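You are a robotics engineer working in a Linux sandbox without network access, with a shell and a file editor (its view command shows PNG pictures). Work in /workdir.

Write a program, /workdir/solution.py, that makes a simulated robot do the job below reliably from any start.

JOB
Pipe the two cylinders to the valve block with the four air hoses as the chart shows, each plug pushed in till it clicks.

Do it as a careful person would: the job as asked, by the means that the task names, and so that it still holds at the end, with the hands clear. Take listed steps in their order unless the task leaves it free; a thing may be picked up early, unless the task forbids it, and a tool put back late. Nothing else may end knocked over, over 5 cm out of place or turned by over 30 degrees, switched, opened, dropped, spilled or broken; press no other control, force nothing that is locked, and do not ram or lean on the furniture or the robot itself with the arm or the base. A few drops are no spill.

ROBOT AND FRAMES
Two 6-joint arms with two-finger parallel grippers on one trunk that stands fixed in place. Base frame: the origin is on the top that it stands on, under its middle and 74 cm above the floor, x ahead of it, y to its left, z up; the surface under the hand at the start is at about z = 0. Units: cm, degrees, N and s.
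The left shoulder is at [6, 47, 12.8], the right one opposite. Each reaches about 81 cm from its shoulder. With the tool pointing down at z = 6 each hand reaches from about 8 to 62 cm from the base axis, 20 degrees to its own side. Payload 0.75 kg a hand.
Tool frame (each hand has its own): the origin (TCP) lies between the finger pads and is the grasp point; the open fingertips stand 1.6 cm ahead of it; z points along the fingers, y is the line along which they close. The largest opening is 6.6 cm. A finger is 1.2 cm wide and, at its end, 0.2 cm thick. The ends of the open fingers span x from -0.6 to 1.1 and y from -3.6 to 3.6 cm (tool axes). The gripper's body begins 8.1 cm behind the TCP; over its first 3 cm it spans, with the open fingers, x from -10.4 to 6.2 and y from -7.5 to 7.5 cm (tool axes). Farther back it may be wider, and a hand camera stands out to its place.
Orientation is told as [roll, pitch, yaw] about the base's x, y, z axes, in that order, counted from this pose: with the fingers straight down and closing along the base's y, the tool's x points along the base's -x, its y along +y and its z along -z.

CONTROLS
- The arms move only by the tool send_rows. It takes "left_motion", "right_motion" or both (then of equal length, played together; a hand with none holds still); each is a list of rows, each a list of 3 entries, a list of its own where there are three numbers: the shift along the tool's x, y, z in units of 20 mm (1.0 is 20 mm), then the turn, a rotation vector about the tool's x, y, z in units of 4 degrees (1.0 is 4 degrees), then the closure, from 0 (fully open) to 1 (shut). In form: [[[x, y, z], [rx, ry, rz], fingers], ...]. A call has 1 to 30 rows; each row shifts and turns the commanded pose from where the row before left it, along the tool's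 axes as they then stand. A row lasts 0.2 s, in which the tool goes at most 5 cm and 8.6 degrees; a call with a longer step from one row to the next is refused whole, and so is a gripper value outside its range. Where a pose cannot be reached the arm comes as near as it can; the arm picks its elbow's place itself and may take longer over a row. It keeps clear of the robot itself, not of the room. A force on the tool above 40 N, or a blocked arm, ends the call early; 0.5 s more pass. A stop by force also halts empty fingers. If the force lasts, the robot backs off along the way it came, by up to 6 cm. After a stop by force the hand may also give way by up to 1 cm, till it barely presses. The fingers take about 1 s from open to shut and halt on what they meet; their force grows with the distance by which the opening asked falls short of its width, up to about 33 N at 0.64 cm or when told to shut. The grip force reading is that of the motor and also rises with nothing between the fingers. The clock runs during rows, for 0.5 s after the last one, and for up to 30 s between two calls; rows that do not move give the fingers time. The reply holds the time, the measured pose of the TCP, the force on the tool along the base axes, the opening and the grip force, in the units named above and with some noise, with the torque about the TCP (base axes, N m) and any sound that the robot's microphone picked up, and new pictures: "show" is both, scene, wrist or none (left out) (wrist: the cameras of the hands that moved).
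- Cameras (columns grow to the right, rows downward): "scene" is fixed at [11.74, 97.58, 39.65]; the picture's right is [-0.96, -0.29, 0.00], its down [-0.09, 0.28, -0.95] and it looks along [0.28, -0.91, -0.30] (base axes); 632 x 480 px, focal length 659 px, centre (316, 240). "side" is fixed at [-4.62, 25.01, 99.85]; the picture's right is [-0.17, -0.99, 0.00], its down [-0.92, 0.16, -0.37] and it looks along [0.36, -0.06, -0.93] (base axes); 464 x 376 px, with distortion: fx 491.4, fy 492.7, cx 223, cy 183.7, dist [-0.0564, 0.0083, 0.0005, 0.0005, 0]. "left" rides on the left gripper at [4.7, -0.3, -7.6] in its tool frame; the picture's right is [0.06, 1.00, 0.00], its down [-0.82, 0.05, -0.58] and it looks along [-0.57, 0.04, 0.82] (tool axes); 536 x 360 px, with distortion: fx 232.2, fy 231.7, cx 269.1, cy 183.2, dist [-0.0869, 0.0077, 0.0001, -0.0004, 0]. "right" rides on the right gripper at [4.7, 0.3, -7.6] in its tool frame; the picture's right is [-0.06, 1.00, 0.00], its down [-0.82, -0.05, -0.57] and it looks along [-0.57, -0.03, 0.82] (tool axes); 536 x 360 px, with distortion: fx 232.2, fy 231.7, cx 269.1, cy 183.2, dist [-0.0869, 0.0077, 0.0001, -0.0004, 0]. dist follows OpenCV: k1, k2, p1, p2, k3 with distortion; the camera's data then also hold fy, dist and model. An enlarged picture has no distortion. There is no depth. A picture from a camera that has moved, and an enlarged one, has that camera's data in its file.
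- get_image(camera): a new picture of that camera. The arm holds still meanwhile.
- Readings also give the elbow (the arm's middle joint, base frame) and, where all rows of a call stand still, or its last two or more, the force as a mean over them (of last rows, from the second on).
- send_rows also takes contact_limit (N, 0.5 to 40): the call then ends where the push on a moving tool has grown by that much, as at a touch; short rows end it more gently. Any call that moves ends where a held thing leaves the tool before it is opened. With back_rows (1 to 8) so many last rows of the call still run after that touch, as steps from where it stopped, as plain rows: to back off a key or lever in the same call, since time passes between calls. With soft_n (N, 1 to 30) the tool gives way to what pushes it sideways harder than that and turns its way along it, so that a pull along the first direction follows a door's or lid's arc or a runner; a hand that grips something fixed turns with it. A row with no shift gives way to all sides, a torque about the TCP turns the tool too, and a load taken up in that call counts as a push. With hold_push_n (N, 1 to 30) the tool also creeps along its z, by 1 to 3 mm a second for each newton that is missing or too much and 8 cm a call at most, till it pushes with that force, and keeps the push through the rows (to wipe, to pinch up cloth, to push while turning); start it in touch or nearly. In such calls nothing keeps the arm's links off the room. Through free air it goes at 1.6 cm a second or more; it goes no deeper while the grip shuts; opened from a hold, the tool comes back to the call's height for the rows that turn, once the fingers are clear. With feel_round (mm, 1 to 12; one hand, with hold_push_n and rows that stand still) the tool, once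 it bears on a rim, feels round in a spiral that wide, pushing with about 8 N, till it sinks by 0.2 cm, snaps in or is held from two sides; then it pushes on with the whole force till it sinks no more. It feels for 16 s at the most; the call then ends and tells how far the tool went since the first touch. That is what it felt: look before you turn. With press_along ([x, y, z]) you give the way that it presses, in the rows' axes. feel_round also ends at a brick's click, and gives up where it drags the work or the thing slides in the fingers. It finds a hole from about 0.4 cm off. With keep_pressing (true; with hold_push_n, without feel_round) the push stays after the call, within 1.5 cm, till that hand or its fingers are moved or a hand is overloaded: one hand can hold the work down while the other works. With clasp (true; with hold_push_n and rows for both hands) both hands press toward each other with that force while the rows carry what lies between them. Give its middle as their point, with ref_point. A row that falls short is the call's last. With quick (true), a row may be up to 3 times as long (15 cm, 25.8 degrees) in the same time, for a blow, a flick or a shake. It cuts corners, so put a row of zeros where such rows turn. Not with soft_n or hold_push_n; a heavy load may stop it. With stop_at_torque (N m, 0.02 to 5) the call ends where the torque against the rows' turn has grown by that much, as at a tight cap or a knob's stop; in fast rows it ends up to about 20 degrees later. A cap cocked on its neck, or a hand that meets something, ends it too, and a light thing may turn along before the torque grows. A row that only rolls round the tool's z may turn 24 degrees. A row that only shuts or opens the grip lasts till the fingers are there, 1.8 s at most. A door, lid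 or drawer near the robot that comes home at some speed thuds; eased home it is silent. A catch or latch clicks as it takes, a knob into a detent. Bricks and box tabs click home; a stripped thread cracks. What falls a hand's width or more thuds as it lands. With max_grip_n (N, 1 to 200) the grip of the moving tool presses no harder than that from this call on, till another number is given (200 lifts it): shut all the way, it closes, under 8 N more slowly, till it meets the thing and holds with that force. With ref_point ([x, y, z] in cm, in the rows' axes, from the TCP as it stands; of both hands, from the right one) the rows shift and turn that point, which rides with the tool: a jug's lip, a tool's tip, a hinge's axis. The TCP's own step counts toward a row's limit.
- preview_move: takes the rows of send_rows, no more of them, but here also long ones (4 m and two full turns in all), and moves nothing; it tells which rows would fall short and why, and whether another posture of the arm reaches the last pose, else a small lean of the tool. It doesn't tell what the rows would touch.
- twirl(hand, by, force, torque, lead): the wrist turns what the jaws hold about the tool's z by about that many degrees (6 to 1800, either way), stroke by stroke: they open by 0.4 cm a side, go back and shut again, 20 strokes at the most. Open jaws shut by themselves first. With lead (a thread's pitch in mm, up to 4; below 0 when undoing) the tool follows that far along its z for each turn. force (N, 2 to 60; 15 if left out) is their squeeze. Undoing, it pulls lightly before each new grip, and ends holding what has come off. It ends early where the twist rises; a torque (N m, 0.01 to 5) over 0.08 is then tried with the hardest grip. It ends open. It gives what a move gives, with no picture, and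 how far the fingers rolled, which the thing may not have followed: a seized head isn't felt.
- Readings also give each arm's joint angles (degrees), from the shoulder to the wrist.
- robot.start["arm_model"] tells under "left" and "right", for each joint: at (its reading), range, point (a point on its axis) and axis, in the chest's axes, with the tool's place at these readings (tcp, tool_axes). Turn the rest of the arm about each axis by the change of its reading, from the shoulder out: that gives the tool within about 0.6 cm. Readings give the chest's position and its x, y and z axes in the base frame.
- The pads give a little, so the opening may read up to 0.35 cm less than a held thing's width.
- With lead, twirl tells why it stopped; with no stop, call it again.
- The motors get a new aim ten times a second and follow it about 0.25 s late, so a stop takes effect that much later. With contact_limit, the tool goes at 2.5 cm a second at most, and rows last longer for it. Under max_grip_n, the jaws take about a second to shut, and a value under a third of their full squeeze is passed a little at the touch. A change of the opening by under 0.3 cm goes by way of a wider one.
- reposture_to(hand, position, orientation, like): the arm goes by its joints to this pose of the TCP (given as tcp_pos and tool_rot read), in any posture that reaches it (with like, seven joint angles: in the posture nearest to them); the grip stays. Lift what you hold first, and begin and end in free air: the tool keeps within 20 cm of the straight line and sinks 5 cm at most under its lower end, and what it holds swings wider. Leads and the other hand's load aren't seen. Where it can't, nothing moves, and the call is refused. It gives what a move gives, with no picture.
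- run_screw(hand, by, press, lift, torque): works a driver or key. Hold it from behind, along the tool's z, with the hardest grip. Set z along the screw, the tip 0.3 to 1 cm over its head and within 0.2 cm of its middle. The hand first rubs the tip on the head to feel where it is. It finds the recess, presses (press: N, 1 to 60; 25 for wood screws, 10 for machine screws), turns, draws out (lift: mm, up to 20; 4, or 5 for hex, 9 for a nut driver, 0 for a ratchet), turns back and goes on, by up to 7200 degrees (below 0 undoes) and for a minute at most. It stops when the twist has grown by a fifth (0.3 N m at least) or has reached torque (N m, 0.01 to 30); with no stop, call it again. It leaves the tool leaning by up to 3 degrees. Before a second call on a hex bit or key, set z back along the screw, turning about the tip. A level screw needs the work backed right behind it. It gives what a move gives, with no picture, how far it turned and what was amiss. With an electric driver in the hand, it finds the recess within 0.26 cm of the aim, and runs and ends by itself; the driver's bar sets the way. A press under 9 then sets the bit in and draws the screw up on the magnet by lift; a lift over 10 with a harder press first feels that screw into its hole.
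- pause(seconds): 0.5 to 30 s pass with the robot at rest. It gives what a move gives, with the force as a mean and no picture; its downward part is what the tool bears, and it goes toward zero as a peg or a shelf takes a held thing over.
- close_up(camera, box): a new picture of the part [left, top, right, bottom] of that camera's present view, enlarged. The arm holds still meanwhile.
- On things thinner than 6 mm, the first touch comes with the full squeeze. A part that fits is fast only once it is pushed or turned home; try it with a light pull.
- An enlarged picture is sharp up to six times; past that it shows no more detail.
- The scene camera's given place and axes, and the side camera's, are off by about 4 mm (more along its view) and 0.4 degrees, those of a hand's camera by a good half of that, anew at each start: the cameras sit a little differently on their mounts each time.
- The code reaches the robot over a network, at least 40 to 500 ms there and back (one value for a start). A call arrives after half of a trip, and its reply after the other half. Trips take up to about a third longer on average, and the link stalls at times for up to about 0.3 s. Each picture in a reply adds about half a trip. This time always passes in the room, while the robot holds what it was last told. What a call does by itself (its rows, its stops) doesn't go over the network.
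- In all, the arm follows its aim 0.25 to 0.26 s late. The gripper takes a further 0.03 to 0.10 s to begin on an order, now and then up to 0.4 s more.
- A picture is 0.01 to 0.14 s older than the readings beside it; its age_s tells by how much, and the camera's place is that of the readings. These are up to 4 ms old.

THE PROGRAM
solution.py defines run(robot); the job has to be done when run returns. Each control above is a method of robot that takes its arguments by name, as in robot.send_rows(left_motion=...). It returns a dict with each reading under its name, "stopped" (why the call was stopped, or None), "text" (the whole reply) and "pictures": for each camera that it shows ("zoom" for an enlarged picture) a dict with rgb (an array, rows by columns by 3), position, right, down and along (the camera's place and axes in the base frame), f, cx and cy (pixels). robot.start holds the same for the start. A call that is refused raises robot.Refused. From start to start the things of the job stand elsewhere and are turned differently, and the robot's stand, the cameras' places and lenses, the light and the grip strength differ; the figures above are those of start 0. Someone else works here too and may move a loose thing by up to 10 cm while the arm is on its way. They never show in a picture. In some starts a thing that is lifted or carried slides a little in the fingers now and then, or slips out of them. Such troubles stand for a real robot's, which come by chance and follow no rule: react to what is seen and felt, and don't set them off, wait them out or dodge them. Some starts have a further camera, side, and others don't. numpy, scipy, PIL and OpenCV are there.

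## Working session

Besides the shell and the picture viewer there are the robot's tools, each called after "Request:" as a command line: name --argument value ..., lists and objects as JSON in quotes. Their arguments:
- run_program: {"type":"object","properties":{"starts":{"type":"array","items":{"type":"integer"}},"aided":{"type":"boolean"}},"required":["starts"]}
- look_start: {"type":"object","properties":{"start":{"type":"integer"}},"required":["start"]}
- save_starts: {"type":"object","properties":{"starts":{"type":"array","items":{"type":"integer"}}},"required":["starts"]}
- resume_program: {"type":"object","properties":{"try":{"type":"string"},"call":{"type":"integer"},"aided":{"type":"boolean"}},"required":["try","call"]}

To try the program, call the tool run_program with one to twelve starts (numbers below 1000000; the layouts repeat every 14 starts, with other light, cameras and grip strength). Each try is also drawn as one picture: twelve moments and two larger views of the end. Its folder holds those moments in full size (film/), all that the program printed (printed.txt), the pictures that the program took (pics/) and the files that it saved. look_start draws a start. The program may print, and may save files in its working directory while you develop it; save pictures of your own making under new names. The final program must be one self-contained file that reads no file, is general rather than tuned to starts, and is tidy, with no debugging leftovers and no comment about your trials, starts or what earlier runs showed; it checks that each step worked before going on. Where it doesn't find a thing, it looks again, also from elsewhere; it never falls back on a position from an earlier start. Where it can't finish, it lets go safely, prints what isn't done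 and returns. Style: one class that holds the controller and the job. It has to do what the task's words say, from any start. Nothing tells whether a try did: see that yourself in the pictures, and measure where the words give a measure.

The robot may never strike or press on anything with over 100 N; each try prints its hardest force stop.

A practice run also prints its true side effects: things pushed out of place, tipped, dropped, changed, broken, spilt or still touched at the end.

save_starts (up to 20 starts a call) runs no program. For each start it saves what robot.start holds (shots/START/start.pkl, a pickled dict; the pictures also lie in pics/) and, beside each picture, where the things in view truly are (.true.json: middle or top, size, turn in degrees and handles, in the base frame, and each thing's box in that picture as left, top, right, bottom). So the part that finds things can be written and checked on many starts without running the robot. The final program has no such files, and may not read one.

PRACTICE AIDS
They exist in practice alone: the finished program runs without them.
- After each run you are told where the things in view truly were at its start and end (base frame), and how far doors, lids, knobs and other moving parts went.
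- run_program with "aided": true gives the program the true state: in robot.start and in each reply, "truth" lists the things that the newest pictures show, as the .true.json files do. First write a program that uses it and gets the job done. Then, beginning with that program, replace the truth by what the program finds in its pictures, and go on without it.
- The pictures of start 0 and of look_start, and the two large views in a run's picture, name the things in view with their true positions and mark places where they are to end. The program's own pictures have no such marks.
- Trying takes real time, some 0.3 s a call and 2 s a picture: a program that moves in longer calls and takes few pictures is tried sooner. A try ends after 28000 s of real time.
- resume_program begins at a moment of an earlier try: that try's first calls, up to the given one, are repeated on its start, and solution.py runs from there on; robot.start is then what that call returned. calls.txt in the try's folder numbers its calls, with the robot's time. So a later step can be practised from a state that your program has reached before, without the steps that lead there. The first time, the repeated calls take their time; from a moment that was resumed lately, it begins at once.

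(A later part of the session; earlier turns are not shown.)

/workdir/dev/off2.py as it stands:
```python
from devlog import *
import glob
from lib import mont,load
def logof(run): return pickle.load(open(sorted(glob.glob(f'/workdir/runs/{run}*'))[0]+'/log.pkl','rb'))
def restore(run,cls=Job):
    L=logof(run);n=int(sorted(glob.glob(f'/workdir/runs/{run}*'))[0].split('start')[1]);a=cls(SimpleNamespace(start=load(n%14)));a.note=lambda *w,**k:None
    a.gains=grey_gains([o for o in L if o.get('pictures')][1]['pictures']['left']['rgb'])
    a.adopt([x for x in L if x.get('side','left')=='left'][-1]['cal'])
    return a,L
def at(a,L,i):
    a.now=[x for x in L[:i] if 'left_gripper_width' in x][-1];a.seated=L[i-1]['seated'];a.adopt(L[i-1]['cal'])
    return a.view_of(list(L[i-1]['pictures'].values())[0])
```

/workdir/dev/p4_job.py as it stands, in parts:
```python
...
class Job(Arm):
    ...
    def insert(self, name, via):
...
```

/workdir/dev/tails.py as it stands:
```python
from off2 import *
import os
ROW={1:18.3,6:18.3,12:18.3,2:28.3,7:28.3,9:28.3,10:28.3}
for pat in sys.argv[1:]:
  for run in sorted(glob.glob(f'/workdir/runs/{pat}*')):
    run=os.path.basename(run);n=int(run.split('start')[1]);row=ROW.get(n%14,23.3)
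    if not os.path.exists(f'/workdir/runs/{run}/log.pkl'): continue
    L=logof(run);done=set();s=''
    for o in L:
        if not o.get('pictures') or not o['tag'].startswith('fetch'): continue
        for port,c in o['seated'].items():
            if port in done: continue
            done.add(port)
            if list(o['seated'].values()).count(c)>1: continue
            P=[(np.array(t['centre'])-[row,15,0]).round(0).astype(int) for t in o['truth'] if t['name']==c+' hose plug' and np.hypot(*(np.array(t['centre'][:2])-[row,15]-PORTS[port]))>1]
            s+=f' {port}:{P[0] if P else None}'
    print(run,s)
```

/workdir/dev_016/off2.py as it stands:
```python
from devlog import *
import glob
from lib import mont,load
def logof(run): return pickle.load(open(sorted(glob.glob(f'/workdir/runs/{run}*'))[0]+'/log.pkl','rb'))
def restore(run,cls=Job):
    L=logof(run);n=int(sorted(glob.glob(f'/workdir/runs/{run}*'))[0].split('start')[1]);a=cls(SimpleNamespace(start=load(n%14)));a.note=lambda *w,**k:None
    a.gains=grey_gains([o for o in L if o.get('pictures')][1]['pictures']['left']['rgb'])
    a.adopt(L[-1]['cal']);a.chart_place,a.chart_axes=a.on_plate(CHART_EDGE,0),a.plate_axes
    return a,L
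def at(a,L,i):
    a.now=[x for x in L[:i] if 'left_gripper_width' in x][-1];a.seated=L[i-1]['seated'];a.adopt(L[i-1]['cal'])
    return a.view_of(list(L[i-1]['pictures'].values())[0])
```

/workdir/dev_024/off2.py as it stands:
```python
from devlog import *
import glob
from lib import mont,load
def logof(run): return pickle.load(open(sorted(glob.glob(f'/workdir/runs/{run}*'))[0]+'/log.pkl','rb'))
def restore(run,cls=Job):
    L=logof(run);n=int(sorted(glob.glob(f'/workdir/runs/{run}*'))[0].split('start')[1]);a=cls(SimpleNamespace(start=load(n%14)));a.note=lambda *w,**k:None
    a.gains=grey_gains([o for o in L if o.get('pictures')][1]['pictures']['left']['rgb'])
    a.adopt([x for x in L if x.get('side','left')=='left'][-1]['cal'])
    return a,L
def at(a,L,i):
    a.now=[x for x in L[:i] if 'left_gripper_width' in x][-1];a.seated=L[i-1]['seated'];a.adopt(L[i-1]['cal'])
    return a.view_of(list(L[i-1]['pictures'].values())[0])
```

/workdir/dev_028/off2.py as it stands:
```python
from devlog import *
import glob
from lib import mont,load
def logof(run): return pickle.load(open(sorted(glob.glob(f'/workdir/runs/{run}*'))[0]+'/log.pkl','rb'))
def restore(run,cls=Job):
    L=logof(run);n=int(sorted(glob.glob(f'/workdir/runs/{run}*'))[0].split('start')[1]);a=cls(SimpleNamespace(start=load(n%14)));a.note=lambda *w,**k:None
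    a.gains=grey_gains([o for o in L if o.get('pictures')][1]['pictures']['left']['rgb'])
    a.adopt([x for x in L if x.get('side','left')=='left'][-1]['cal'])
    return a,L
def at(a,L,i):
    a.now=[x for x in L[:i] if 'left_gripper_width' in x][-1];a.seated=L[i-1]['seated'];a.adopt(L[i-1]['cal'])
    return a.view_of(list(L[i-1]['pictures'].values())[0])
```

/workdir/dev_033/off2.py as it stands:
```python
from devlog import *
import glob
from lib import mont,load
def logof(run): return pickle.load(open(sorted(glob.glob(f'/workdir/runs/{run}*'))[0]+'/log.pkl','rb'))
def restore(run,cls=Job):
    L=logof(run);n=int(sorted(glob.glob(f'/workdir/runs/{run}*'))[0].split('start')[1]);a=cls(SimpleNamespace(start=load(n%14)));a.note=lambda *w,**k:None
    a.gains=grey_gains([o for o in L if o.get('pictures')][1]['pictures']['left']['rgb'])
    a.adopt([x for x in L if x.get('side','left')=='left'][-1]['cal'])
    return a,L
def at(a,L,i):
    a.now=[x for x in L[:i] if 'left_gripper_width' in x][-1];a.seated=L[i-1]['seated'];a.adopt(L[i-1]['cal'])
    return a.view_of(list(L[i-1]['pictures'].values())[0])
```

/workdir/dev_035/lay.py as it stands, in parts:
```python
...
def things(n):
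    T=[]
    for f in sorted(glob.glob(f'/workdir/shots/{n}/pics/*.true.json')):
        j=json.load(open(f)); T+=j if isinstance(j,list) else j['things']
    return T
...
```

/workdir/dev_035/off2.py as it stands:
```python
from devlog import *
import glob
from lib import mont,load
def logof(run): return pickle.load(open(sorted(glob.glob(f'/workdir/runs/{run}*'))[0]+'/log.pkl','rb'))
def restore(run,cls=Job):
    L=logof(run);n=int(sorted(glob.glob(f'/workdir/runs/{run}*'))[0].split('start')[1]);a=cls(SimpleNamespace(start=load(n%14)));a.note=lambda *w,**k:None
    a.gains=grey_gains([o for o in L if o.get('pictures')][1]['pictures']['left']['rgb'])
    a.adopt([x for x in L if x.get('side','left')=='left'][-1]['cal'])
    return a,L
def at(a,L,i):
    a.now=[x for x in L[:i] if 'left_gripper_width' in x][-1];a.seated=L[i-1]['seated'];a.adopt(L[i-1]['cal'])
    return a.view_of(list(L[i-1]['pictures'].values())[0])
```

```bash
cd /workdir; ls runs/036_start16 runs/036_start16/film; cat dev/lib.py; cat dev/hl.py; python3 dev/tails.py 036 024 028 2>&1 | tail -30
```

```text
runs/036_start16:
calls.txt
film
film.png
fits.pkl
log.pkl
pics
printed.txt
solution.py
trace.txt

runs/036_start16/film:
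00_0s.png
01_27s.png
02_46s.png
03_71s.png
04_97s.png
05_117s.png
06_153s.png
07_180s.png
08_228s.png
09_284s.png
10_333s.png
11_401s.png
import numpy as np, cv2, pickle, json, glob
from scipy.spatial.transform import Rotation as Rot
from scipy.optimize import least_squares
np.set_printoptions(precision=2,suppress=True,linewidth=160)
R0=np.diag([-1.,1,-1])
def rmat(rpy): return Rot.from_euler('xyz',rpy,degrees=True).as_matrix()@R0
def rpy(R): return Rot.from_matrix(R@R0).as_euler('xyz',degrees=True)
def rv(v): return Rot.from_rotvec(v).as_matrix()
def unit(v): v=np.asarray(v,float); return v/np.linalg.norm(v)
class Cam:
    def __init__(s,p):
        s.rgb=p.get('rgb'); s.t=np.array(p['position'],float)
        M=np.array([p['right'],p['down'],p['along']],float).T
        u,_,vt=np.linalg.svd(M); s.R=u@vt
        s.f=np.array([p['f'],p.get('fy',p['f'])]); s.c=np.array([p['cx'],p['cy']],float)
        s.d=np.array(p.get('dist',[0]*5),float)
    def dist(s,n):
        x,y=n[...,0],n[...,1]; r=x*x+y*y; k1,k2,p1,p2,k3=s.d
        g=1+r*(k1+r*(k2+r*k3))
        return np.stack([x*g+2*p1*x*y+p2*(r+2*x*x),y*g+p1*(r+2*y*y)+2*p2*x*y],-1)
    def proj(s,P,R=None,t=None):
        q=(np.asarray(P,float)-(s.t if t is None else t))@(s.R if R is None else R)
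        return s.dist(q[...,:2]/q[...,2:])*s.f+s.c
    def ray(s,uv):
        m=(np.asarray(uv,float)-s.c)/s.f; n=m.copy()
        for _ in range(15): n=n+(m-s.dist(n))
        d=np.concatenate([n,np.ones(n.shape[:-1]+(1,))],-1)@s.R.T
        return d/np.linalg.norm(d,axis=-1,keepdims=True)
    def onz(s,uv,z):
        d=s.ray(uv); return s.t+d*((z-s.t[2])/d[...,2:])
def loadpic(path):
    p=json.load(open(path+'.json')); p['rgb']=cv2.imread(path+'.png')[:,:,::-1].copy(); return p
def load(s): return pickle.load(open(f'/workdir/shots/{s}/start.pkl','rb'))
def mont(ims,cols,path):
    h=max(i.shape[0] for i in ims); w=max(i.shape[1] for i in ims)
    rows=(len(ims)+cols-1)//cols
    M=np.zeros((rows*h,cols*w,3),np.uint8)
    for k,i in enumerate(ims):
        if i.ndim==2: i=np.dstack([i]*3)
        M[k//cols*h:k//cols*h+i.shape[0],k%cols*w:k%cols*w+i.shape[1]]=i
    cv2.imwrite(path,M[:,:,::-1])
def ortho(c,z,x0=10,x1=60,y0=-25,y1=55,s=8):
    X,Y=np.meshgrid(np.arange(x1,x0,-1/s),np.arange(y1,y0,-1/s),indexing='ij')
    uv=c.proj(np.stack([X,Y,np.full_like(X,z)],-1)).astype(np.float32)
    return cv2.remap(c.rgb,uv[...,0],uv[...,1],cv2.INTER_LINEAR)
import sys,re
for run in sys.argv[1:]:
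    print('==',run);h=''
    for l in open(f'/workdir/runs/{run}/trace.txt'):
        l=l.rstrip()
        if '> haul' in l: h=l[11:];continue
        if l.startswith('       [['):
            l=re.sub(r', 13\.3','',l.strip());l=l[:l.index(']]')+2]+l[l.index(']]')+2:].split(']')[0]+']'
            print('  ',h.ljust(22),l);h='';continue
        if h and 'PIC' not in l and ' haul<' not in l: print('  ',h);h=''
        if re.search(r'> (catch|hold|down|edge)|TROUBLE|blocked|force',l) or re.match(r'\d+ draw_out',l): print(l[:130])
036_start14  LIFT DOWN:[16 14  1] LIFT UP:[20 12  1] 1:[15 28  1] 3:[16 19  1]
036_start15  LIFT DOWN:[21 10  1] LIFT UP:[18  4  1] 1:[25 22  1] 3:[20 21  1]
036_start16  LIFT DOWN:[22  8  1] LIFT UP:[18  2  1] 1:[ 7 32  1] 3:[15 20  1]
036_start17  LIFT DOWN:[21 10  1] LIFT UP:[17  3  1] 1:[ 7 31  1] 3:[18 17  1]
036_start18  LIFT DOWN:[21  5  1] LIFT UP:[11 13  1] 1:[ 9 31  1] 3:[15 16  1]
036_start19 
036_start20  LIFT DOWN:[23  8  1] LIFT UP:[16  3  1] 3:[17 20  1]
024_start0 
028_start0 
028_start10 
028_start11 
028_start4 
028_start5 
```

View /workdir/start0/pics/000_side.png

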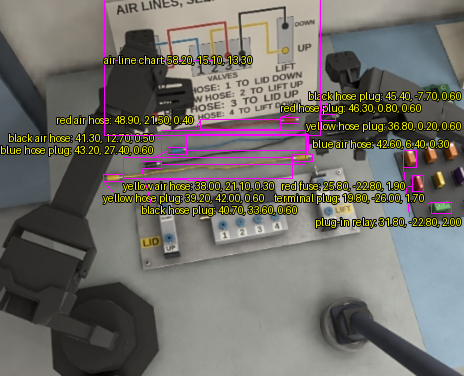

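View /workdir/runs/036_start16/film.png

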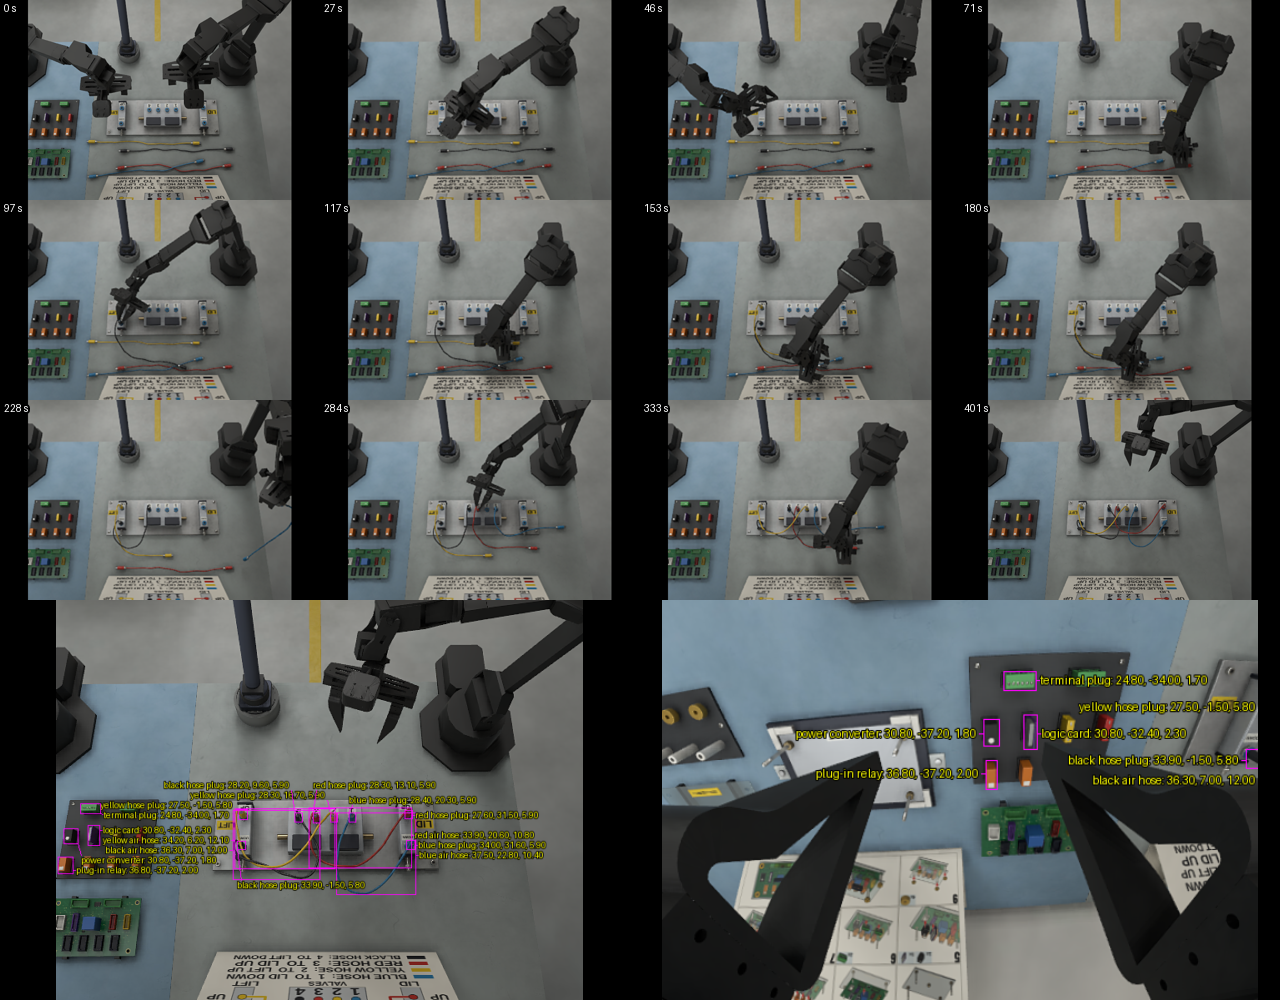

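```bash
cd /workdir; cat dev/lay.py; grep -n "" runs/036_start16/trace.txt | sed -n 20,110p | cut -c1-170
```

```text
from lib import *
import sys
def things(n):
    T=[]
    for f in sorted(glob.glob(f'/workdir/shots/{n}/pics/*.true.json')):
        j=json.load(open(f)); T+=j if isinstance(j,list) else j['things']
    return T
if __name__=='__main__':
    T=things(0);seen=set()
    for t in T:
        if t['name'] not in seen: seen.add(t['name']);print({k:v for k,v in t.items() if k not in('box',)})
    ims=[]
    for n in range(14):
        im=load(n)['pictures']['scene']['rgb'][200:470,20:460].copy();cv2.putText(im,str(n),(3,20),0,.7,(255,0,255),2);ims.append(im)
    mont(ims,4,'/workdir/v/a.png')
20:14 find_plate<prepare 20.1 [-12.04   9.97  29.09] F [-0.2, -0.1, -2.0] w 6.62   
21:15 PIC find_plate<prepare ('yellow', array([13. , 13.4,  0.6]), 90)  
22:    > ports 5 0.29 [-0.07  0.03  1.32  1.55  0.84 -0.06  0.21  0.03 -0.17 -0.19 -0.03 27.49 14.75 -0.37]
23:    > calibrated 7 0.3 [-0.07  0.03  1.32  1.54  0.84 -0.02  0.25  0.05 -0.11 -0.23 -0.04 27.47 14.76 -0.35]
24:16 read_chart<prepare 22.9 [ 2.02  3.16 24.72] F [0.5, 0.1, 1.6] w 6.62   
25:17 PIC read_chart<prepare ('yellow', array([13. , 13.4,  0.6]), 90)  
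26:    > chart [25.2  0.  -1.2] 0.73
27:18 caught_hoses<prepare 26.9 [10.13 -5.2  24.07] F [-4.0, 3.8, -3.5] w 6.62   
28:19 PIC caught_hoses<prepare ('black', array([ 15.9, -15.5,   0.7]), 90)  
29:20 caught_hoses<prepare 29.9 [15.04 23.96 26.44] F [-3.0, 0.0, -2.9] w 6.62   
30:21 PIC caught_hoses<prepare ('black', array([15.4, 26.4,  0.7]), 90)  
31:    > traced [25.05 -0.1   0.  ] 33.3
32:    > edge blue 1.05 0.4272133762599415 -27.357949766360658
33:22 rest<free_hose 35.4 [-2.86 25.16 25.32] F [1.5, -0.9, 1.6] w 6.62   
34:23 find_plate<free_hose 38.9 [  0.11 -13.07  26.27] F [-3.4, -6.2, -3.5] w 6.59 R  
35:24 PIC find_plate<free_hose ('black', array([ 15.9, -15.5,   0.7]), 90)  
36:    > ports 6 0.29 [-0.41 -0.24 -1.1  -0.28 -0.27 -0.    0.02 -0.06  0.   -0.   -0.   28.43 14.3  -0.13]
37:25 find_plate<free_hose 40.5 [  1.14 -14.96  26.94] F [-3.4, -6.9, -4.4] w 6.59 R  
38:26 PIC find_plate<free_hose ('black', array([ 15.9, -15.5,   0.7]), 90)  
39:    > ports 6 0.26 [-0.46 -0.18 -2.59  0.29 -0.13  0.13 -0.07 -0.16  0.05  0.08  0.01 27.02 14.19  0.44]
40:27 find_plate<free_hose 42.9 [  9.07 -16.05  26.67] F [6.4, 4.8, 1.6] w 6.59 R  
41:28 PIC find_plate<free_hose ('black', array([ 15.9, -15.5,   0.7]), 90)  
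42:29 find_plate<free_hose 44.6 [  0.7  -11.83  25.07] F [3.4, 5.4, 2.8] w 6.59 R  
43:30 PIC find_plate<free_hose ('black', array([ 15.9, -15.5,   0.7]), 90)  
44:    > ports 5 0.23 [-0.06  0.15 -1.96 -1.45  0.27  0.17  0.17 -0.5   0.26  0.04 -0.02 27.83 14.97  0.51]
45:31 find_plate<free_hose 46.3 [  3.22 -11.38  21.27] F [-4.1, -4.6, -2.2] w 6.59 R  
46:32 PIC find_plate<free_hose ('black', array([ 15.9, -15.5,   0.7]), 90)  
47:    > ports 6 0.24 [ 0.28 -0.25 -1.79 -2.18 -0.04  0.25 -0.01 -0.46  0.49 -0.02  0.   28.3  15.26 -0.01]
48:33 find_plate<free_hose 48.8 [  2.02 -13.71  25.13] F [-5.3, -6.8, -4.1] w 6.59 R  
49:34 PIC find_plate<free_hose ('black', array([ 15.9, -15.5,   0.7]), 90)  
50:    > calibrated 4 0.38 [ 0.14 -0.   -1.81 -2.38 -0.1   0.07  0.18 -0.35  0.58  0.17 -0.01 28.37 15.44 -0.03]
51:35 look_for_catch<free_hose 51.3 [ 13.   -13.05  21.04] F [1.4, 0.7, 2.0] w 6.59 R  
52:36 PIC look_for_catch<free_hose ('black', array([ 15.9, -15.5,   0.7]), 90)  
53:    > traced [25.1   0.15 -0.3 ] 16.4
54:    > traced [25.1   0.15 -0.3 ] 16.4
55:    > catch 0.27 [ -0.4  -19.44   0.3 ]
56:37 look_for_catch<free_hose 53.8 [ 13.11 -20.83  20.6 ] F [4.2, 6.6, 2.1] w 6.59 R  
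57:38 PIC look_for_catch<free_hose ('black', array([ 15.9, -15.5,   0.7]), 90)  
58:    > traced [25.2  0.1 -1. ] 10.4
59:    > traced [25.15  0.1  -0.7 ] 10.7
60:    > catch 0.27 [ -0.4  -19.04   0.3 ]
61:39 rest<prepare 58.3 [ -3.3  -55.64  25.24] F [3.0, 1.4, 1.7] w 6.59 R  
62:40 fetch<connect 60.2 [13.27 19.23 28.49] F [-3.6, 1.6, -2.8] w 6.62   
63:41 PIC fetch<connect ('yellow', array([13. , 13.4,  0.6]), 90)  
64:    > plug 1.04 [15.67 26.32  0.65] 88 0.0
65:    > plug 0.68 [ 15.93 -15.76   0.65] -96 0.0
66:    > plug 0.65 [10.1  21.33  0.65] 88 2.8
67:    > plug 0.59 [ 3.98 53.45  0.65] -144 0.0
68:42 close_in<fetch 65.0 [15.6  25.32  9.09] F [0.8, -0.4, 0.5] w 6.62   
69:43 PIC close_in<fetch ('black', array([15.4, 26.4,  0.7]), 90)  
70:    > near 0.97 [43.32 40.93  0.65] [0.03 1.   0.  ]
71:44 PIC measure_lying<close_in ('black', array([15.4, 26.4,  0.7]), 90)  
72:    > lying [43.12 40.97  0.6 ] [-0.  1. -0.] 0.56 clutter [0. 0. 0.]
73:    > grasp 0.0 0 60
74:45 take<fetch 67.8 [15.49 25.57  3.84] F [-0.4, -1.1, 2.1] w 1.94   
75:46 PIC measure_lying<take ('black', array([15.4, 26.4,  0.7]), 90)  
76:    > lying [43.12 40.96  0.61] [-0.  1. -0.] 0.54 clutter [0. 0. 0.]
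77:47 creep<set_down 69.0 [15.61 25.56  2.91] F [-5.0, 1.6, 0.4] w 1.94   
78:48 set_down<take 69.8 [15.63 25.52  2.28] F [-3.8, 0.8, 0.4] w 1.94   
79:49 set_down<take 70.6 [15.49 25.56  1.62] F [-3.0, 1.4, 1.3] w 1.94   
80:50 set_down<take 71.4 [15.63 25.49  1.66] F [-4.2, 2.4, 1.9] w 1.94   
81:    > down [ 0.09 -0.03  0.02]
82:51 take<fetch 72.4 [15.66 25.52  1.68] F [-1.2, 0.9, 1.8] w 1.12   
83:52 take<fetch 73.6 [15.73 25.5   8.17] F [1.2, 0.2, -3.0] w 1.12   
84:53 PIC check_hold<take ('black', array([15.6, 26.4,  7.2]), 90)  
85:    > held [0.11 0.01 0.05] 58.7 0.1 0.48
86:    > entry LIFT DOWN (0.37872473175609533, -30)
87:54 insert<connect 81.4 [15.5  20.48 34.51] F [-0.1, 0.0, 1.8] w 1.12   
88:55 insert<connect 86.4 [  2.76 -14.89  16.15] F [1.4, -6.0, -1.1] w 1.12   
89:56 PIC check_hold<insert ('black', array([  3.7, -15.4,  15.3]), 3)  
90:    > held [0.12 0.01 0.03] 59.5 0.4 0.42
91:    > entry LIFT DOWN (0.3712019665866719, -30)
92:57 insert<connect 88.3 [  4.86 -15.99   9.94] F [-0.4, -0.1, 1.0] w 1.12   
93:58 PIC sight_port<insert ('black', array([  5.8, -16.5,   9.1]), 1)  
94:    > held [0.11 0.   0.05] 59.4 0.3 0.45
95:    > port [-0.07 -0.02 -0.02] 0.74 tip [ 0.23 -0.02  2.28] tilt [  0.11  -0.87 -56.99]
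96:59 creep<insert 89.5 [  4.77 -15.94   8.4 ] F [-2.0, 3.6, 2.0] w 1.12   
97:60 creep<insert 90.3 [  4.64 -16.28   8.33] F [-0.3, 4.4, 1.2] w 1.12   
98:61 PIC sight_port<insert ('black', array([  5.6, -16.8,   7.5]), 1)  
99:    > held [0.1  0.01 0.05] 58.6 0.3 0.48
100:    > port [-0.08  0.01  0.  ] 0.94 tip [ 0.01 -0.29  0.64] tilt [  0.32   0.32 -57.  ]
101:62 creep<insert 91.6 [  4.67 -16.22   8.19] F [-0.5, -0.2, 1.2] w 1.12   
102:63 creep<insert 92.4 [  4.61 -15.96   7.84] F [0.3, -1.4, 0.7] w 1.12   
103:64 creep<insert 93.2 [  4.61 -15.93   7.81] F [-2.3, 4.8, 1.0] w 1.12   
104:65 creep<insert 94.0 [  4.63 -16.     7.88] F [-1.5, 4.1, 0.6] w 1.12   
105:66 creep<insert 94.8 [  4.64 -16.07   7.95] F [-1.7, 4.5, 0.8] w 1.12   
106:    > aim [-0.01 -0.05  0.25]
107:67 enter<insert 95.6 [  4.69 -16.07   7.51] F [-2.1, 5.1, 2.9] w 1.12   
108:    > sunk [ 0.05 -0.03 -0.2 ]
109:68 enter<insert 96.4 [  4.7  -16.09   7.42] F [-3.7, 6.4, 5.2] w 1.12   
110:    > sunk [ 0.07 -0.05 -0.28]
```

```bash
cd /workdir/dev; cat > /tmp/l.py <<'E'
import sys;sys.path.insert(0,'/workdir/dev')
from lay import *
ROW={1:18.3,6:18.3,12:18.3,2:28.3,7:28.3,9:28.3,10:28.3}
for n in range(14):
    row=ROW.get(n,23.3);d={}
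    for t in things(n):
        if 'hose plug' in t['name']: d.setdefault(t['name'].split()[0],set()).add(tuple(np.round(np.array(t['centre'][:2])-[row,15]).astype(int).tolist()))
    print(n,row,{k:sorted(v,key=lambda p:-p[1]) for k,v in sorted(d.items())})
E
python3 /tmp/l.py; python3 lay.py >/dev/null
```

```text
0 23.3 {'black': [(17, 19), (22, -23)], 'blue': [(20, 12), (19, -30)], 'red': [(28, 27), (23, -14)], 'yellow': [(16, 27), (13, -15)]}
1 18.3 {'black': [(22, 27), (15, -14)], 'blue': [(17, 13), (18, -28)], 'red': [(23, 20), (23, -22)], 'yellow': [(13, 12), (14, -30)]}
2 28.3 {'black': [(15, 26), (16, -16)], 'blue': [(20, 14), (25, -27)], 'red': [(22, 25), (22, -16)], 'yellow': [(13, 13), (12, -29)]}
3 23.3 {'black': [(20, 23), (17, -19)], 'blue': [(26, 30), (18, -12)], 'red': [(20, 15), (20, -27)], 'yellow': [(12, 31), (14, -11)]}
4 23.3 {'black': [(24, 17), (13, -22)], 'blue': [(15, 30), (15, -11)], 'red': [(27, 27), (22, -14)], 'yellow': [(11, 13), (17, -28)]}
5 23.3 {'black': [(17, 26), (17, -16)], 'blue': [(19, 14), (29, -26)], 'red': [(22, 26), (23, -16)], 'yellow': [(14, 28), (13, -14)]}
6 18.3 {'black': [(18, 21), (16, -21)], 'blue': [(12, 30), (20, -11)], 'red': [(22, 20), (21, -22)], 'yellow': [(11, 21), (13, -21)]}
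7 28.3 {'black': [(16, 25), (17, -17)], 'blue': [(20, 21), (20, -21)], 'red': [(23, 21), (23, -21)], 'yellow': [(13, 21), (12, -21)]}
8 23.3 {'black': [(17, 16), (17, -26)], 'blue': [(19, 30), (18, -12)], 'red': [(22, 15), (24, -27)], 'yellow': [(12, 22), (12, -20)]}
9 28.3 {'black': [(16, 17), (22, -25)], 'blue': [(20, 14), (25, -27)], 'red': [(16, 28), (21, -14)], 'yellow': [(9, 29), (13, -12)]}
10 28.3 {'black': [(14, 30), (16, -12)], 'blue': [(20, 11), (20, -31)], 'red': [(27, 26), (22, -15)], 'yellow': [(19, 28), (11, -13)]}
11 23.3 {'black': [(13, 29), (17, -13)], 'blue': [(20, 13), (22, -29)], 'red': [(27, 27), (22, -14)], 'yellow': [(8, 20), (13, -21)]}
12 18.3 {'black': [(14, 27), (18, -15)], 'blue': [(20, 21), (20, -21)], 'red': [(23, 21), (23, -21)], 'yellow': [(13, 13), (10, -29)]}
13 23.3 {'black': [(17, 21), (17, -21)], 'blue': [(20, 21), (20, -21)], 'red': [(17, 33), (18, -9)], 'yellow': [(13, 19), (13, -23)]}
```

View /workdir/v/a.png

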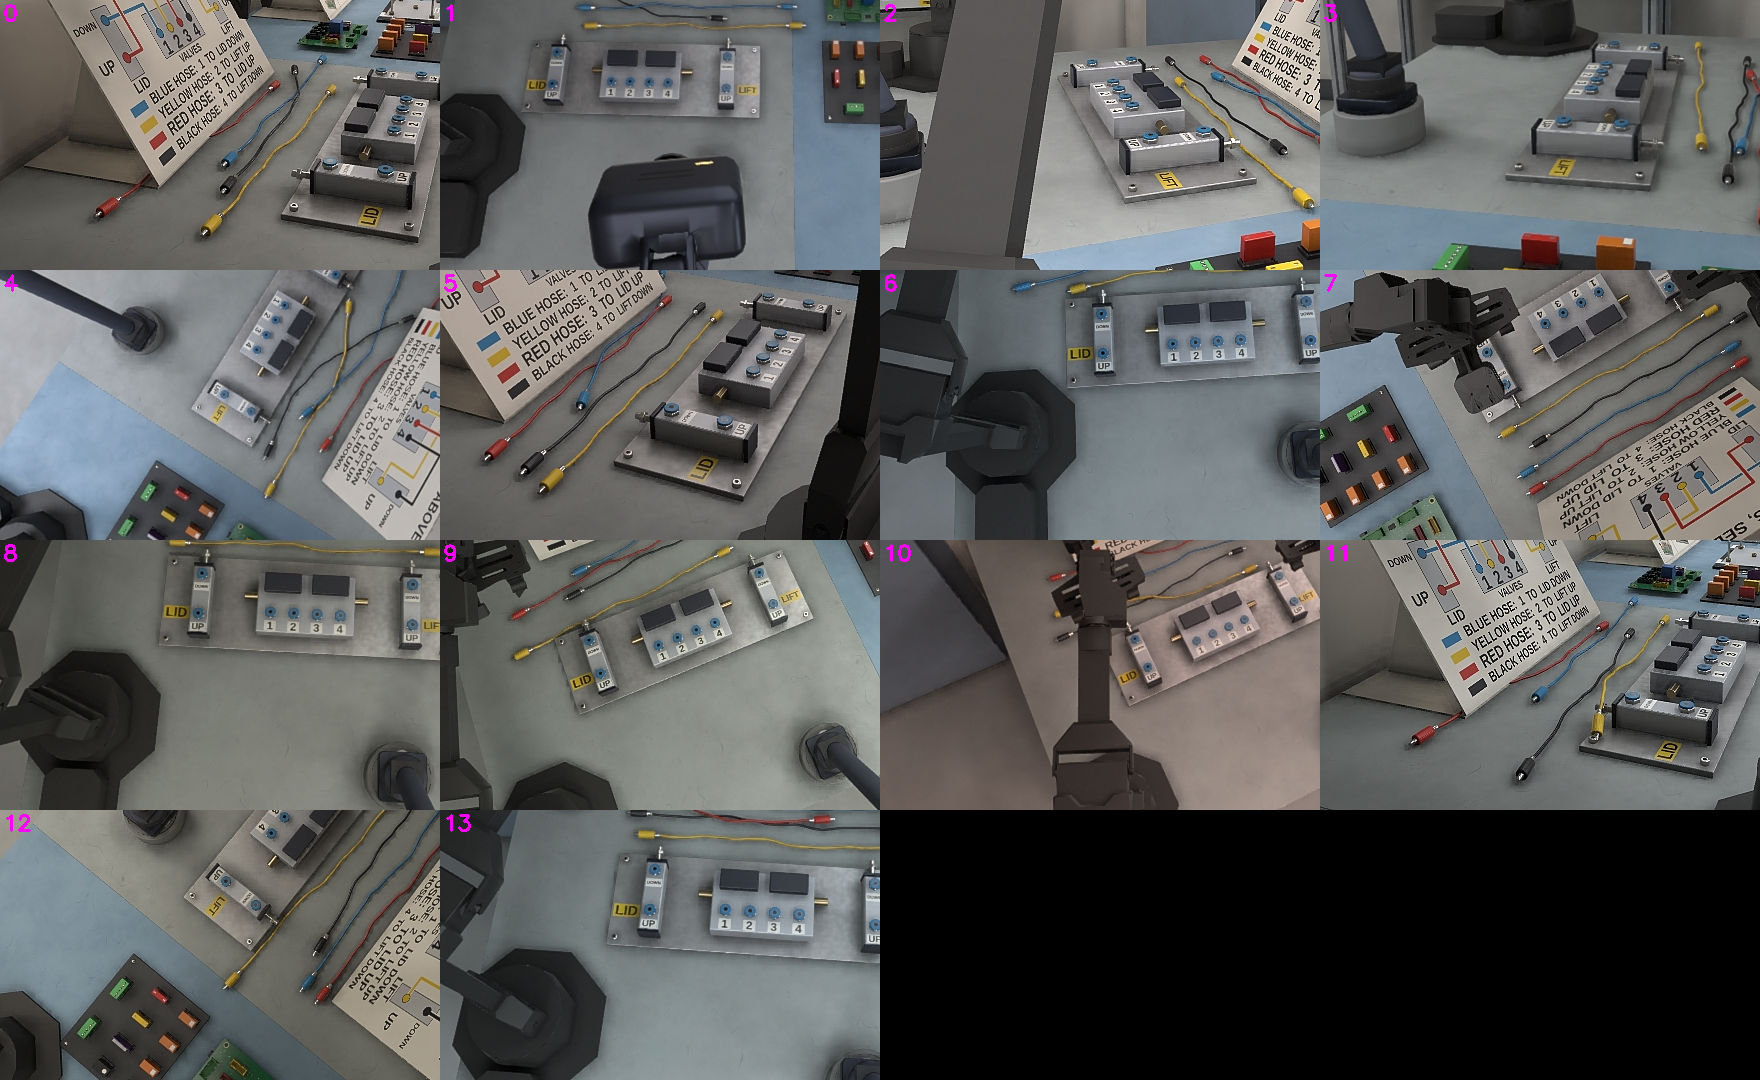

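```bash
cd /workdir; for r in 036_start14 036_start16; do echo == $r; grep -E "> (push|RESULT|FELT|sunk)" runs/$r/trace.txt | cut -c5-140; done | head -150
```

```text
== 036_start14
> sunk [ 0.04 -0.03 -0.11]
> sunk [ 0.04 -0.02 -0.25]
> sunk [ 0.04 -0.01 -0.3 ]
> push 8 [ 0.04 -0.03 -0.55] [ 0.05  0.36  0.13 -0.82  0.08  0.92]
> push 12 [ 0.02  0.02 -0.97] [-0.06  0.69  0.42 -1.46 -0.33  1.68]
> RESULT LIFT DOWN True [ 0.02  0.02 -0.97] [ 0.06  1.96  0.75  2.74 -0.01 -1.67]
> sunk [-0.03 -0.03 -0.16]
> sunk [-0.03 -0.01 -0.38]
> push 8 [-0.03  0.   -0.56] [ 0.13  0.38  0.1  -0.63  0.47  0.39]
> push 12 [-0.05  0.03 -0.94] [ 0.15  0.88  0.09 -0.78  0.55  0.73]
> RESULT LIFT UP True [-0.05  0.03 -0.94] [-0.15  1.69  1.05  1.92 -1.11 -0.72]
> sunk [-0.    0.01 -0.19]
> sunk [-0.   0.  -0.3]
> push 8 [-0.    0.01 -0.51] [-0.    0.35 -0.03 -0.12 -0.02  0.05]
> push 12 [ 0.    0.04 -0.95] [-0.21  0.84  0.22 -0.76 -0.55  0.83]
> RESULT 4 True [ 0.    0.04 -0.95] [ 0.21  1.32  0.71  2.02  0.03 -0.81]
> sunk [ 0.   -0.02 -0.17]
> sunk [ 0.01 -0.01 -0.33]
> push 8 [ 0.01 -0.01 -0.41] [ 0.02  0.2   0.05 -0.16 -0.02 -0.  ]
> push 12 [ 0.02  0.01 -0.53] [-0.05  0.28  0.29 -0.55 -0.28  0.48]
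> push 15 [ 0.01  0.02 -0.65] [ 0.09  0.74  0.26 -0.62 -0.05  1.07]
> push 18 [ 0.    0.05 -0.86] [ 0.03  1.06  0.37 -0.87 -0.32  1.06]
> RESULT 1 True [ 0.    0.05 -0.86] [-0.03  1.5   0.51  2.67 -0.67 -1.03]
> sunk [-0.03  0.01 -0.23]
> sunk [-0.02  0.   -0.37]
> push 8 [-0.02  0.01 -0.49] [ 0.05  0.28  0.   -0.13  0.09  0.07]
> push 12 [-0.02  0.02 -0.78] [ 0.13  0.92 -0.06 -0.27  0.3   0.81]
> push 15 [-0.04  0.07 -0.94] [ 0.14  1.19 -0.01 -0.38  0.3   0.87]
> RESULT 3 True [-0.04  0.07 -0.94] [-0.14  1.69  1.07  1.84 -1.05 -0.85]
> sunk [ 0.01 -0.03 -0.28]
> FELT [ 0.    0.02 -0.82]
> RESULT 2 True [ 0.    0.02 -0.82] [0. 0. 0. 0. 0. 0.]
> sunk [-0.07  0.02 -0.33]
> push 8 [-0.05  0.01 -0.4 ] [ 0.03  0.28 -0.08  0.04 -0.01  0.13]
> push 12 [-0.06  0.03 -0.5 ] [-0.03  0.47 -0.03  0.05 -0.18  0.11]
> push 15 [-0.07  0.04 -0.56] [-0.05  0.78 -0.11  0.01 -0.1   0.04]
> push 18 [-0.09  0.06 -0.62] [-0.14  0.98 -0.08  0.05 -0.14  0.07]
> push 20 [-0.13  0.03 -0.81] [-0.06  1.48 -0.07  0.03 -0.34 -0.55]
> push 22 [-0.21  0.03 -0.98] [-0.14  2.16 -0.06  0.08 -0.34 -0.59]
> RESULT LID UP True [-0.21  0.03 -0.98] [ 0.14  0.74  0.27 -1.88 -1.11  0.54]
> sunk [-0.08 -0.   -0.31]
> push 8 [-0.11  0.01 -0.46] [-0.08  0.42  0.03  0.07 -0.01 -0.2 ]
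> push 12 [-0.11  0.02 -0.61] [-0.17  0.77  0.1   0.22 -0.09 -0.48]
> push 15 [-0.13 -0.   -0.93] [-0.04  1.38  0.07  0.22 -0.45 -0.67]
> RESULT LID DOWN True [-0.13 -0.   -0.93] [ 0.04  0.8   0.38 -1.79 -0.39  0.65]
== 036_start16
> sunk [ 0.05 -0.03 -0.2 ]
> sunk [ 0.07 -0.05 -0.28]
> sunk [ 0.04 -0.04 -0.32]
> push 8 [ 0.05 -0.02 -0.59] [-0.02  0.32 -0.05 -0.07 -0.03 -0.02]
> push 12 [ 0.04  0.01 -1.03] [-0.14  0.73  0.03 -0.32 -0.4   0.15]
> RESULT LIFT DOWN True [ 0.04  0.01 -1.03] [ 0.14  1.96  1.2   1.54  0.07 -0.15]
> sunk [-0.    0.01 -0.3 ]
> push 8 [-0.02  0.02 -0.58] [ 0.06  0.38  0.09 -0.52  0.06  0.25]
> push 12 [-0.02  0.05 -1.02] [ 0.02  0.9  -0.01 -0.4  -0.03  0.21]
> RESULT LIFT UP True [-0.02  0.05 -1.02] [-0.02  1.72  1.15  1.77 -0.31 -0.2 ]
> sunk [-0.01  0.08 -0.21]
> sunk [-0.01  0.08 -0.43]
> push 8 [-0.    0.07 -0.59] [ 0.02  0.32  0.03 -0.38  0.06  0.15]
> push 12 [-0.03  0.13 -1.02] [-0.08  0.83  0.05 -0.42 -0.21  0.23]
> RESULT 4 True [-0.03  0.13 -1.02] [ 0.08  1.37  0.95  1.64 -0.3  -0.22]
> sunk [ 0.08 -0.01 -0.26]
> sunk [ 0.08 -0.   -0.42]
> push 8 [ 0.12 -0.02 -0.57] [ 0.01  0.48 -0.03 -0.37  0.2   0.52]
> push 12 [ 0.09  0.03 -0.78] [-0.16  0.69  0.01 -0.49 -0.14  0.47]
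> push 15 [ 0.06  0.06 -0.95] [-0.18  0.99  0.09 -0.78 -0.21  0.67]
> RESULT 1 True [ 0.06  0.06 -0.95] [ 0.18  1.56  1.09  1.99 -0.52 -0.66]
> sunk [ 0.02 -0.02 -0.22]
> sunk [ 0.02 -0.   -0.36]
> push 8 [ 0.02 -0.01 -0.55] [-0.03  0.31  0.17 -0.71 -0.07  0.61]
> push 12 [-0.02  0.06 -0.96] [-0.14  0.82  0.15 -0.62 -0.4   0.51]
> RESULT 3 True [-0.02  0.06 -0.96] [ 0.14  1.28  0.82  1.75 -0.12 -0.5 ]
> sunk [ 0.03  0.03 -0.26]
> sunk [ 0.05  0.02 -0.42]
> push 8 [ 0.04  0.01 -0.55] [ 0.03  0.25 -0.01 -0.09 -0.    0.11]
> push 12 [ 0.03  0.03 -0.91] [-0.08  0.74 -0.05  0.03 -0.34  0.21]
> RESULT 2 True [ 0.03  0.03 -0.91] [ 0.08  1.14  0.74  1.4  -0.2  -0.19]
> sunk [-0.03 -0.02 -0.36]
> push 8 [-0.03 -0.02 -0.49] [-0.13  0.52 -0.03  0.17  0.07  0.01]
> push 12 [-0.03 -0.02 -0.69] [-0.13  1.23 -0.18  0.17  0.1  -0.12]
> push 15 [-0.09 -0.02 -0.95] [-0.13  1.82 -0.11  0.24 -0.11 -0.47]
> RESULT LID UP True [-0.09 -0.02 -0.95] [ 0.13  0.73  0.55 -1.74 -0.73  0.44]
> sunk [-0.04 -0.01 -0.3 ]
> sunk [-0.03 -0.01 -0.46]
> push 8 [-0.02 -0.02 -0.47] [-0.05  0.18 -0.03  0.1   0.14 -0.1 ]
> push 12 [-0.03 -0.   -0.55] [-0.04  0.28 -0.04  0.05  0.04 -0.02]
> push 15 [-0.04 -0.01 -0.65] [-0.03  0.47 -0.03  0.09 -0.03 -0.06]
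> push 18 [-0.07 -0.   -0.94] [ 0.06  0.9  -0.07 -0.05 -0.31 -0.34]
> RESULT LID DOWN True [-0.07 -0.   -0.94] [-0.06  1.38  0.68 -1.96 -0.72  0.31]
```

```bash
cd /workdir; cat > dev/fin.py <<'E'
from off2 import *
import os
ROW={1:18.3,6:18.3,12:18.3,2:28.3,7:28.3,9:28.3,10:28.3}
def final(run):
    n=int(run.split('start')[1]);row=ROW.get(n%14,23.3);L=logof(run);st={}
    for o in L[-14:]:
        for t in o.get('truth') or []:
            if 'hose plug' in t['name']:
                c=np.array(t['centre'])-[row,15,0]
                for p,xy in PORTS.items():
                    if np.hypot(*(c[:2]-xy))<1.2: st[p]=(t['name'][:3],c[2],t['tilt'],c[:2]-xy)
    return st
if __name__=='__main__':
  for pat in sys.argv[1:]:
    for run in sorted(glob.glob(f'/workdir/runs/{pat}*')):
        run=os.path.basename(run)
        if not os.path.exists(f'/workdir/runs/{run}/log.pkl'): continue
        st=final(run);print(run,' | '.join(f"{p} {st[p][0]} {st[p][1]:.1f} {st[p][2]}" if p in st else p+' -' for p in PORTS))
E
cd dev; python3 fin.py 036; python3 - <<'E'
import sys;sys.path.insert(0,'/workdir/dev')
from off2 import *
L=logof('036_start14')
print([t for t in L[-1]['truth'] if 'plug' in t['name']][:2])
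print(L[-1]['text'][:1500])
for o in L:
    if 'snap' in o['text']: print(o['text']);break
E
```

```text
036_start14 1 blu 5.9 3 | 2 yel 6.0 4 | 3 red 5.9 3 | 4 bla 5.9 2 | LID DOWN blu 5.9 4 | LID UP red 5.9 4 | LIFT DOWN bla 5.8 1 | LIFT UP yel 5.9 2
036_start15 1 blu 6.3 4 | 2 yel 6.0 4 | 3 red 6.0 3 | 4 bla 5.9 3 | LID DOWN - | LID UP red 6.0 4 | LIFT DOWN bla 5.9 2 | LIFT UP yel 5.8 1
036_start16 1 blu 5.9 4 | 2 yel 5.9 4 | 3 red 5.9 3 | 4 bla 5.9 2 | LID DOWN blu 5.9 4 | LID UP red 5.9 4 | LIFT DOWN bla 5.8 1 | LIFT UP yel 5.8 2
036_start17 1 blu 5.9 3 | 2 yel 5.9 3 | 3 red 6.0 3 | 4 bla 6.0 1 | LID DOWN blu 5.9 5 | LID UP red 5.9 4 | LIFT DOWN bla 5.9 1 | LIFT UP yel 5.8 0
036_start18 1 blu 6.2 3 | 2 yel 5.9 4 | 3 red 5.9 3 | 4 bla 5.9 3 | LID DOWN - | LID UP - | LIFT DOWN bla 5.9 3 | LIFT UP yel 5.9 3
036_start19 1 - | 2 - | 3 - | 4 - | LID DOWN - | LID UP - | LIFT DOWN - | LIFT UP -
036_start20 1 - | 2 yel 6.0 2 | 3 red 6.0 2 | 4 bla 5.9 2 | LID DOWN - | LID UP red 6.0 4 | LIFT DOWN bla 6.0 1 | LIFT UP yel 5.8 2
[{'name': 'blue hose plug', 'centre': [23.3, 20.3, 5.9], 'size': [1.3, 1.3, 4.4], 'yaw': -21.0, 'tilt': 3, 'foot_top_z': [3.7, 8.1]}, {'name': 'blue hose plug', 'centre': [29.0, 31.5, 5.9], 'size': [1.3, 1.3, 4.4], 'yaw': 50.0, 'tilt': 4, 'foot_top_z': [3.6, 8.1]}]
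2.65 times; it has an f, cx and cy of its own
time: 183.1
left_tcp_pos: [29.2, -0.01, 6.44]
left_tool_rot: [0.3, -55.9, -27.9]
left_ft_force: [1.1, -3.9, 16.9]
left_wrist_torque: [-0.15, -0.12, 0.09]
left_gripper_width: 1.18
left_gripper_force: 22.2
left_joint angles: [77.8, 24.6, 0.0, 107.1, -84.0, 39.8, 115.9]
left_elbow: [9.87, 29.72, 37.58]
right_tcp_pos: [24.56, -39.97, 25.24]
right_tool_rot: [0.8, -1.1, -0.1]
right_ft_force: [0.3, 0.0, 0.8]
right_wrist_torque: [0.01, 0.03, 0.05]
right_gripper_width: 6.59
right_gripper_force: 0.1
right_joint angles: [20.4, -31.0, 0.0, 114.1, 0.4, 95.7, 20.5]
right_elbow: [-3.85, -50.59, 41.71]
left joints allow a turn about the tool's z of: [290.0, -60.0]
chest position: [-0.01, 0.0, 12.79]
chest axes: [[1.0, 0.0, 0.0002], [0.0, 1.0, 0.0], [-0.0002, 0.0, 1.0]]
heard: snap
```

```bash
cd /workdir/dev; cat > zh.py <<'E'
from fin import *
for pat in sys.argv[1:]:
  for run in sorted(glob.glob(f'/workdir/runs/{pat}*')):
    run=os.path.basename(run)
    if not os.path.exists(f'/workdir/runs/{run}/log.pkl'): continue
    n=int(run.split('start')[1]);row=ROW.get(n%14,23.3);L=logof(run);H={p:[] for p in PORTS}
    for i,o in enumerate(L):
        for t in o.get('truth') or []:
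            if 'hose plug' in t['name'] and o.get('pictures'):
                c=np.array(t['centre'])-[row,15,0]
                for p,xy in PORTS.items():
                    if np.hypot(*(c[:2]-xy))<1.2 and 5<c[2]<6.6 and (not H[p] or H[p][-1][1]!=c[2]): H[p].append((i+1,c[2]))
    print(run)
    for p in PORTS: print('   ',p,' '.join(f'{i}:{z:.1f}' for i,z in H[p]))
E
python3 zh.py 036_start14 036_start15 036_start17 036_start18 036_start20
```

```text
036_start14
    1 258:5.9
    2 321:6.0
    3 292:5.9
    4 219:5.9
    LID DOWN 410:5.9
    LID UP 376:5.9
    LIFT DOWN 128:5.8
    LIFT UP 163:5.9
036_start15
    1 159:5.9 180:6.3
    2 235:6.0
    3 198:6.0
    4 121:5.9
    LID DOWN 
    LID UP 267:6.0
    LIFT DOWN 51:5.9
    LIFT UP 89:5.8
036_start17
    1 184:5.9
    2 250:5.9
    3 216:6.0
    4 149:6.0
    LID DOWN 325:5.9
    LID UP 287:5.9
    LIFT DOWN 56:5.9
    LIFT UP 93:5.8
036_start18
    1 312:5.9 418:6.2
    2 380:5.9
    3 345:5.9
    4 280:5.9
    LID DOWN 
    LID UP 
    LIFT DOWN 122:5.8 234:5.9
    LIFT UP 156:6.4 247:5.9
036_start20
    1 
    2 278:6.0
    3 227:6.0
    4 135:5.9
    LID DOWN 
    LID UP 315:6.0
    LIFT DOWN 53:6.0
    LIFT UP 88:5.8
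```

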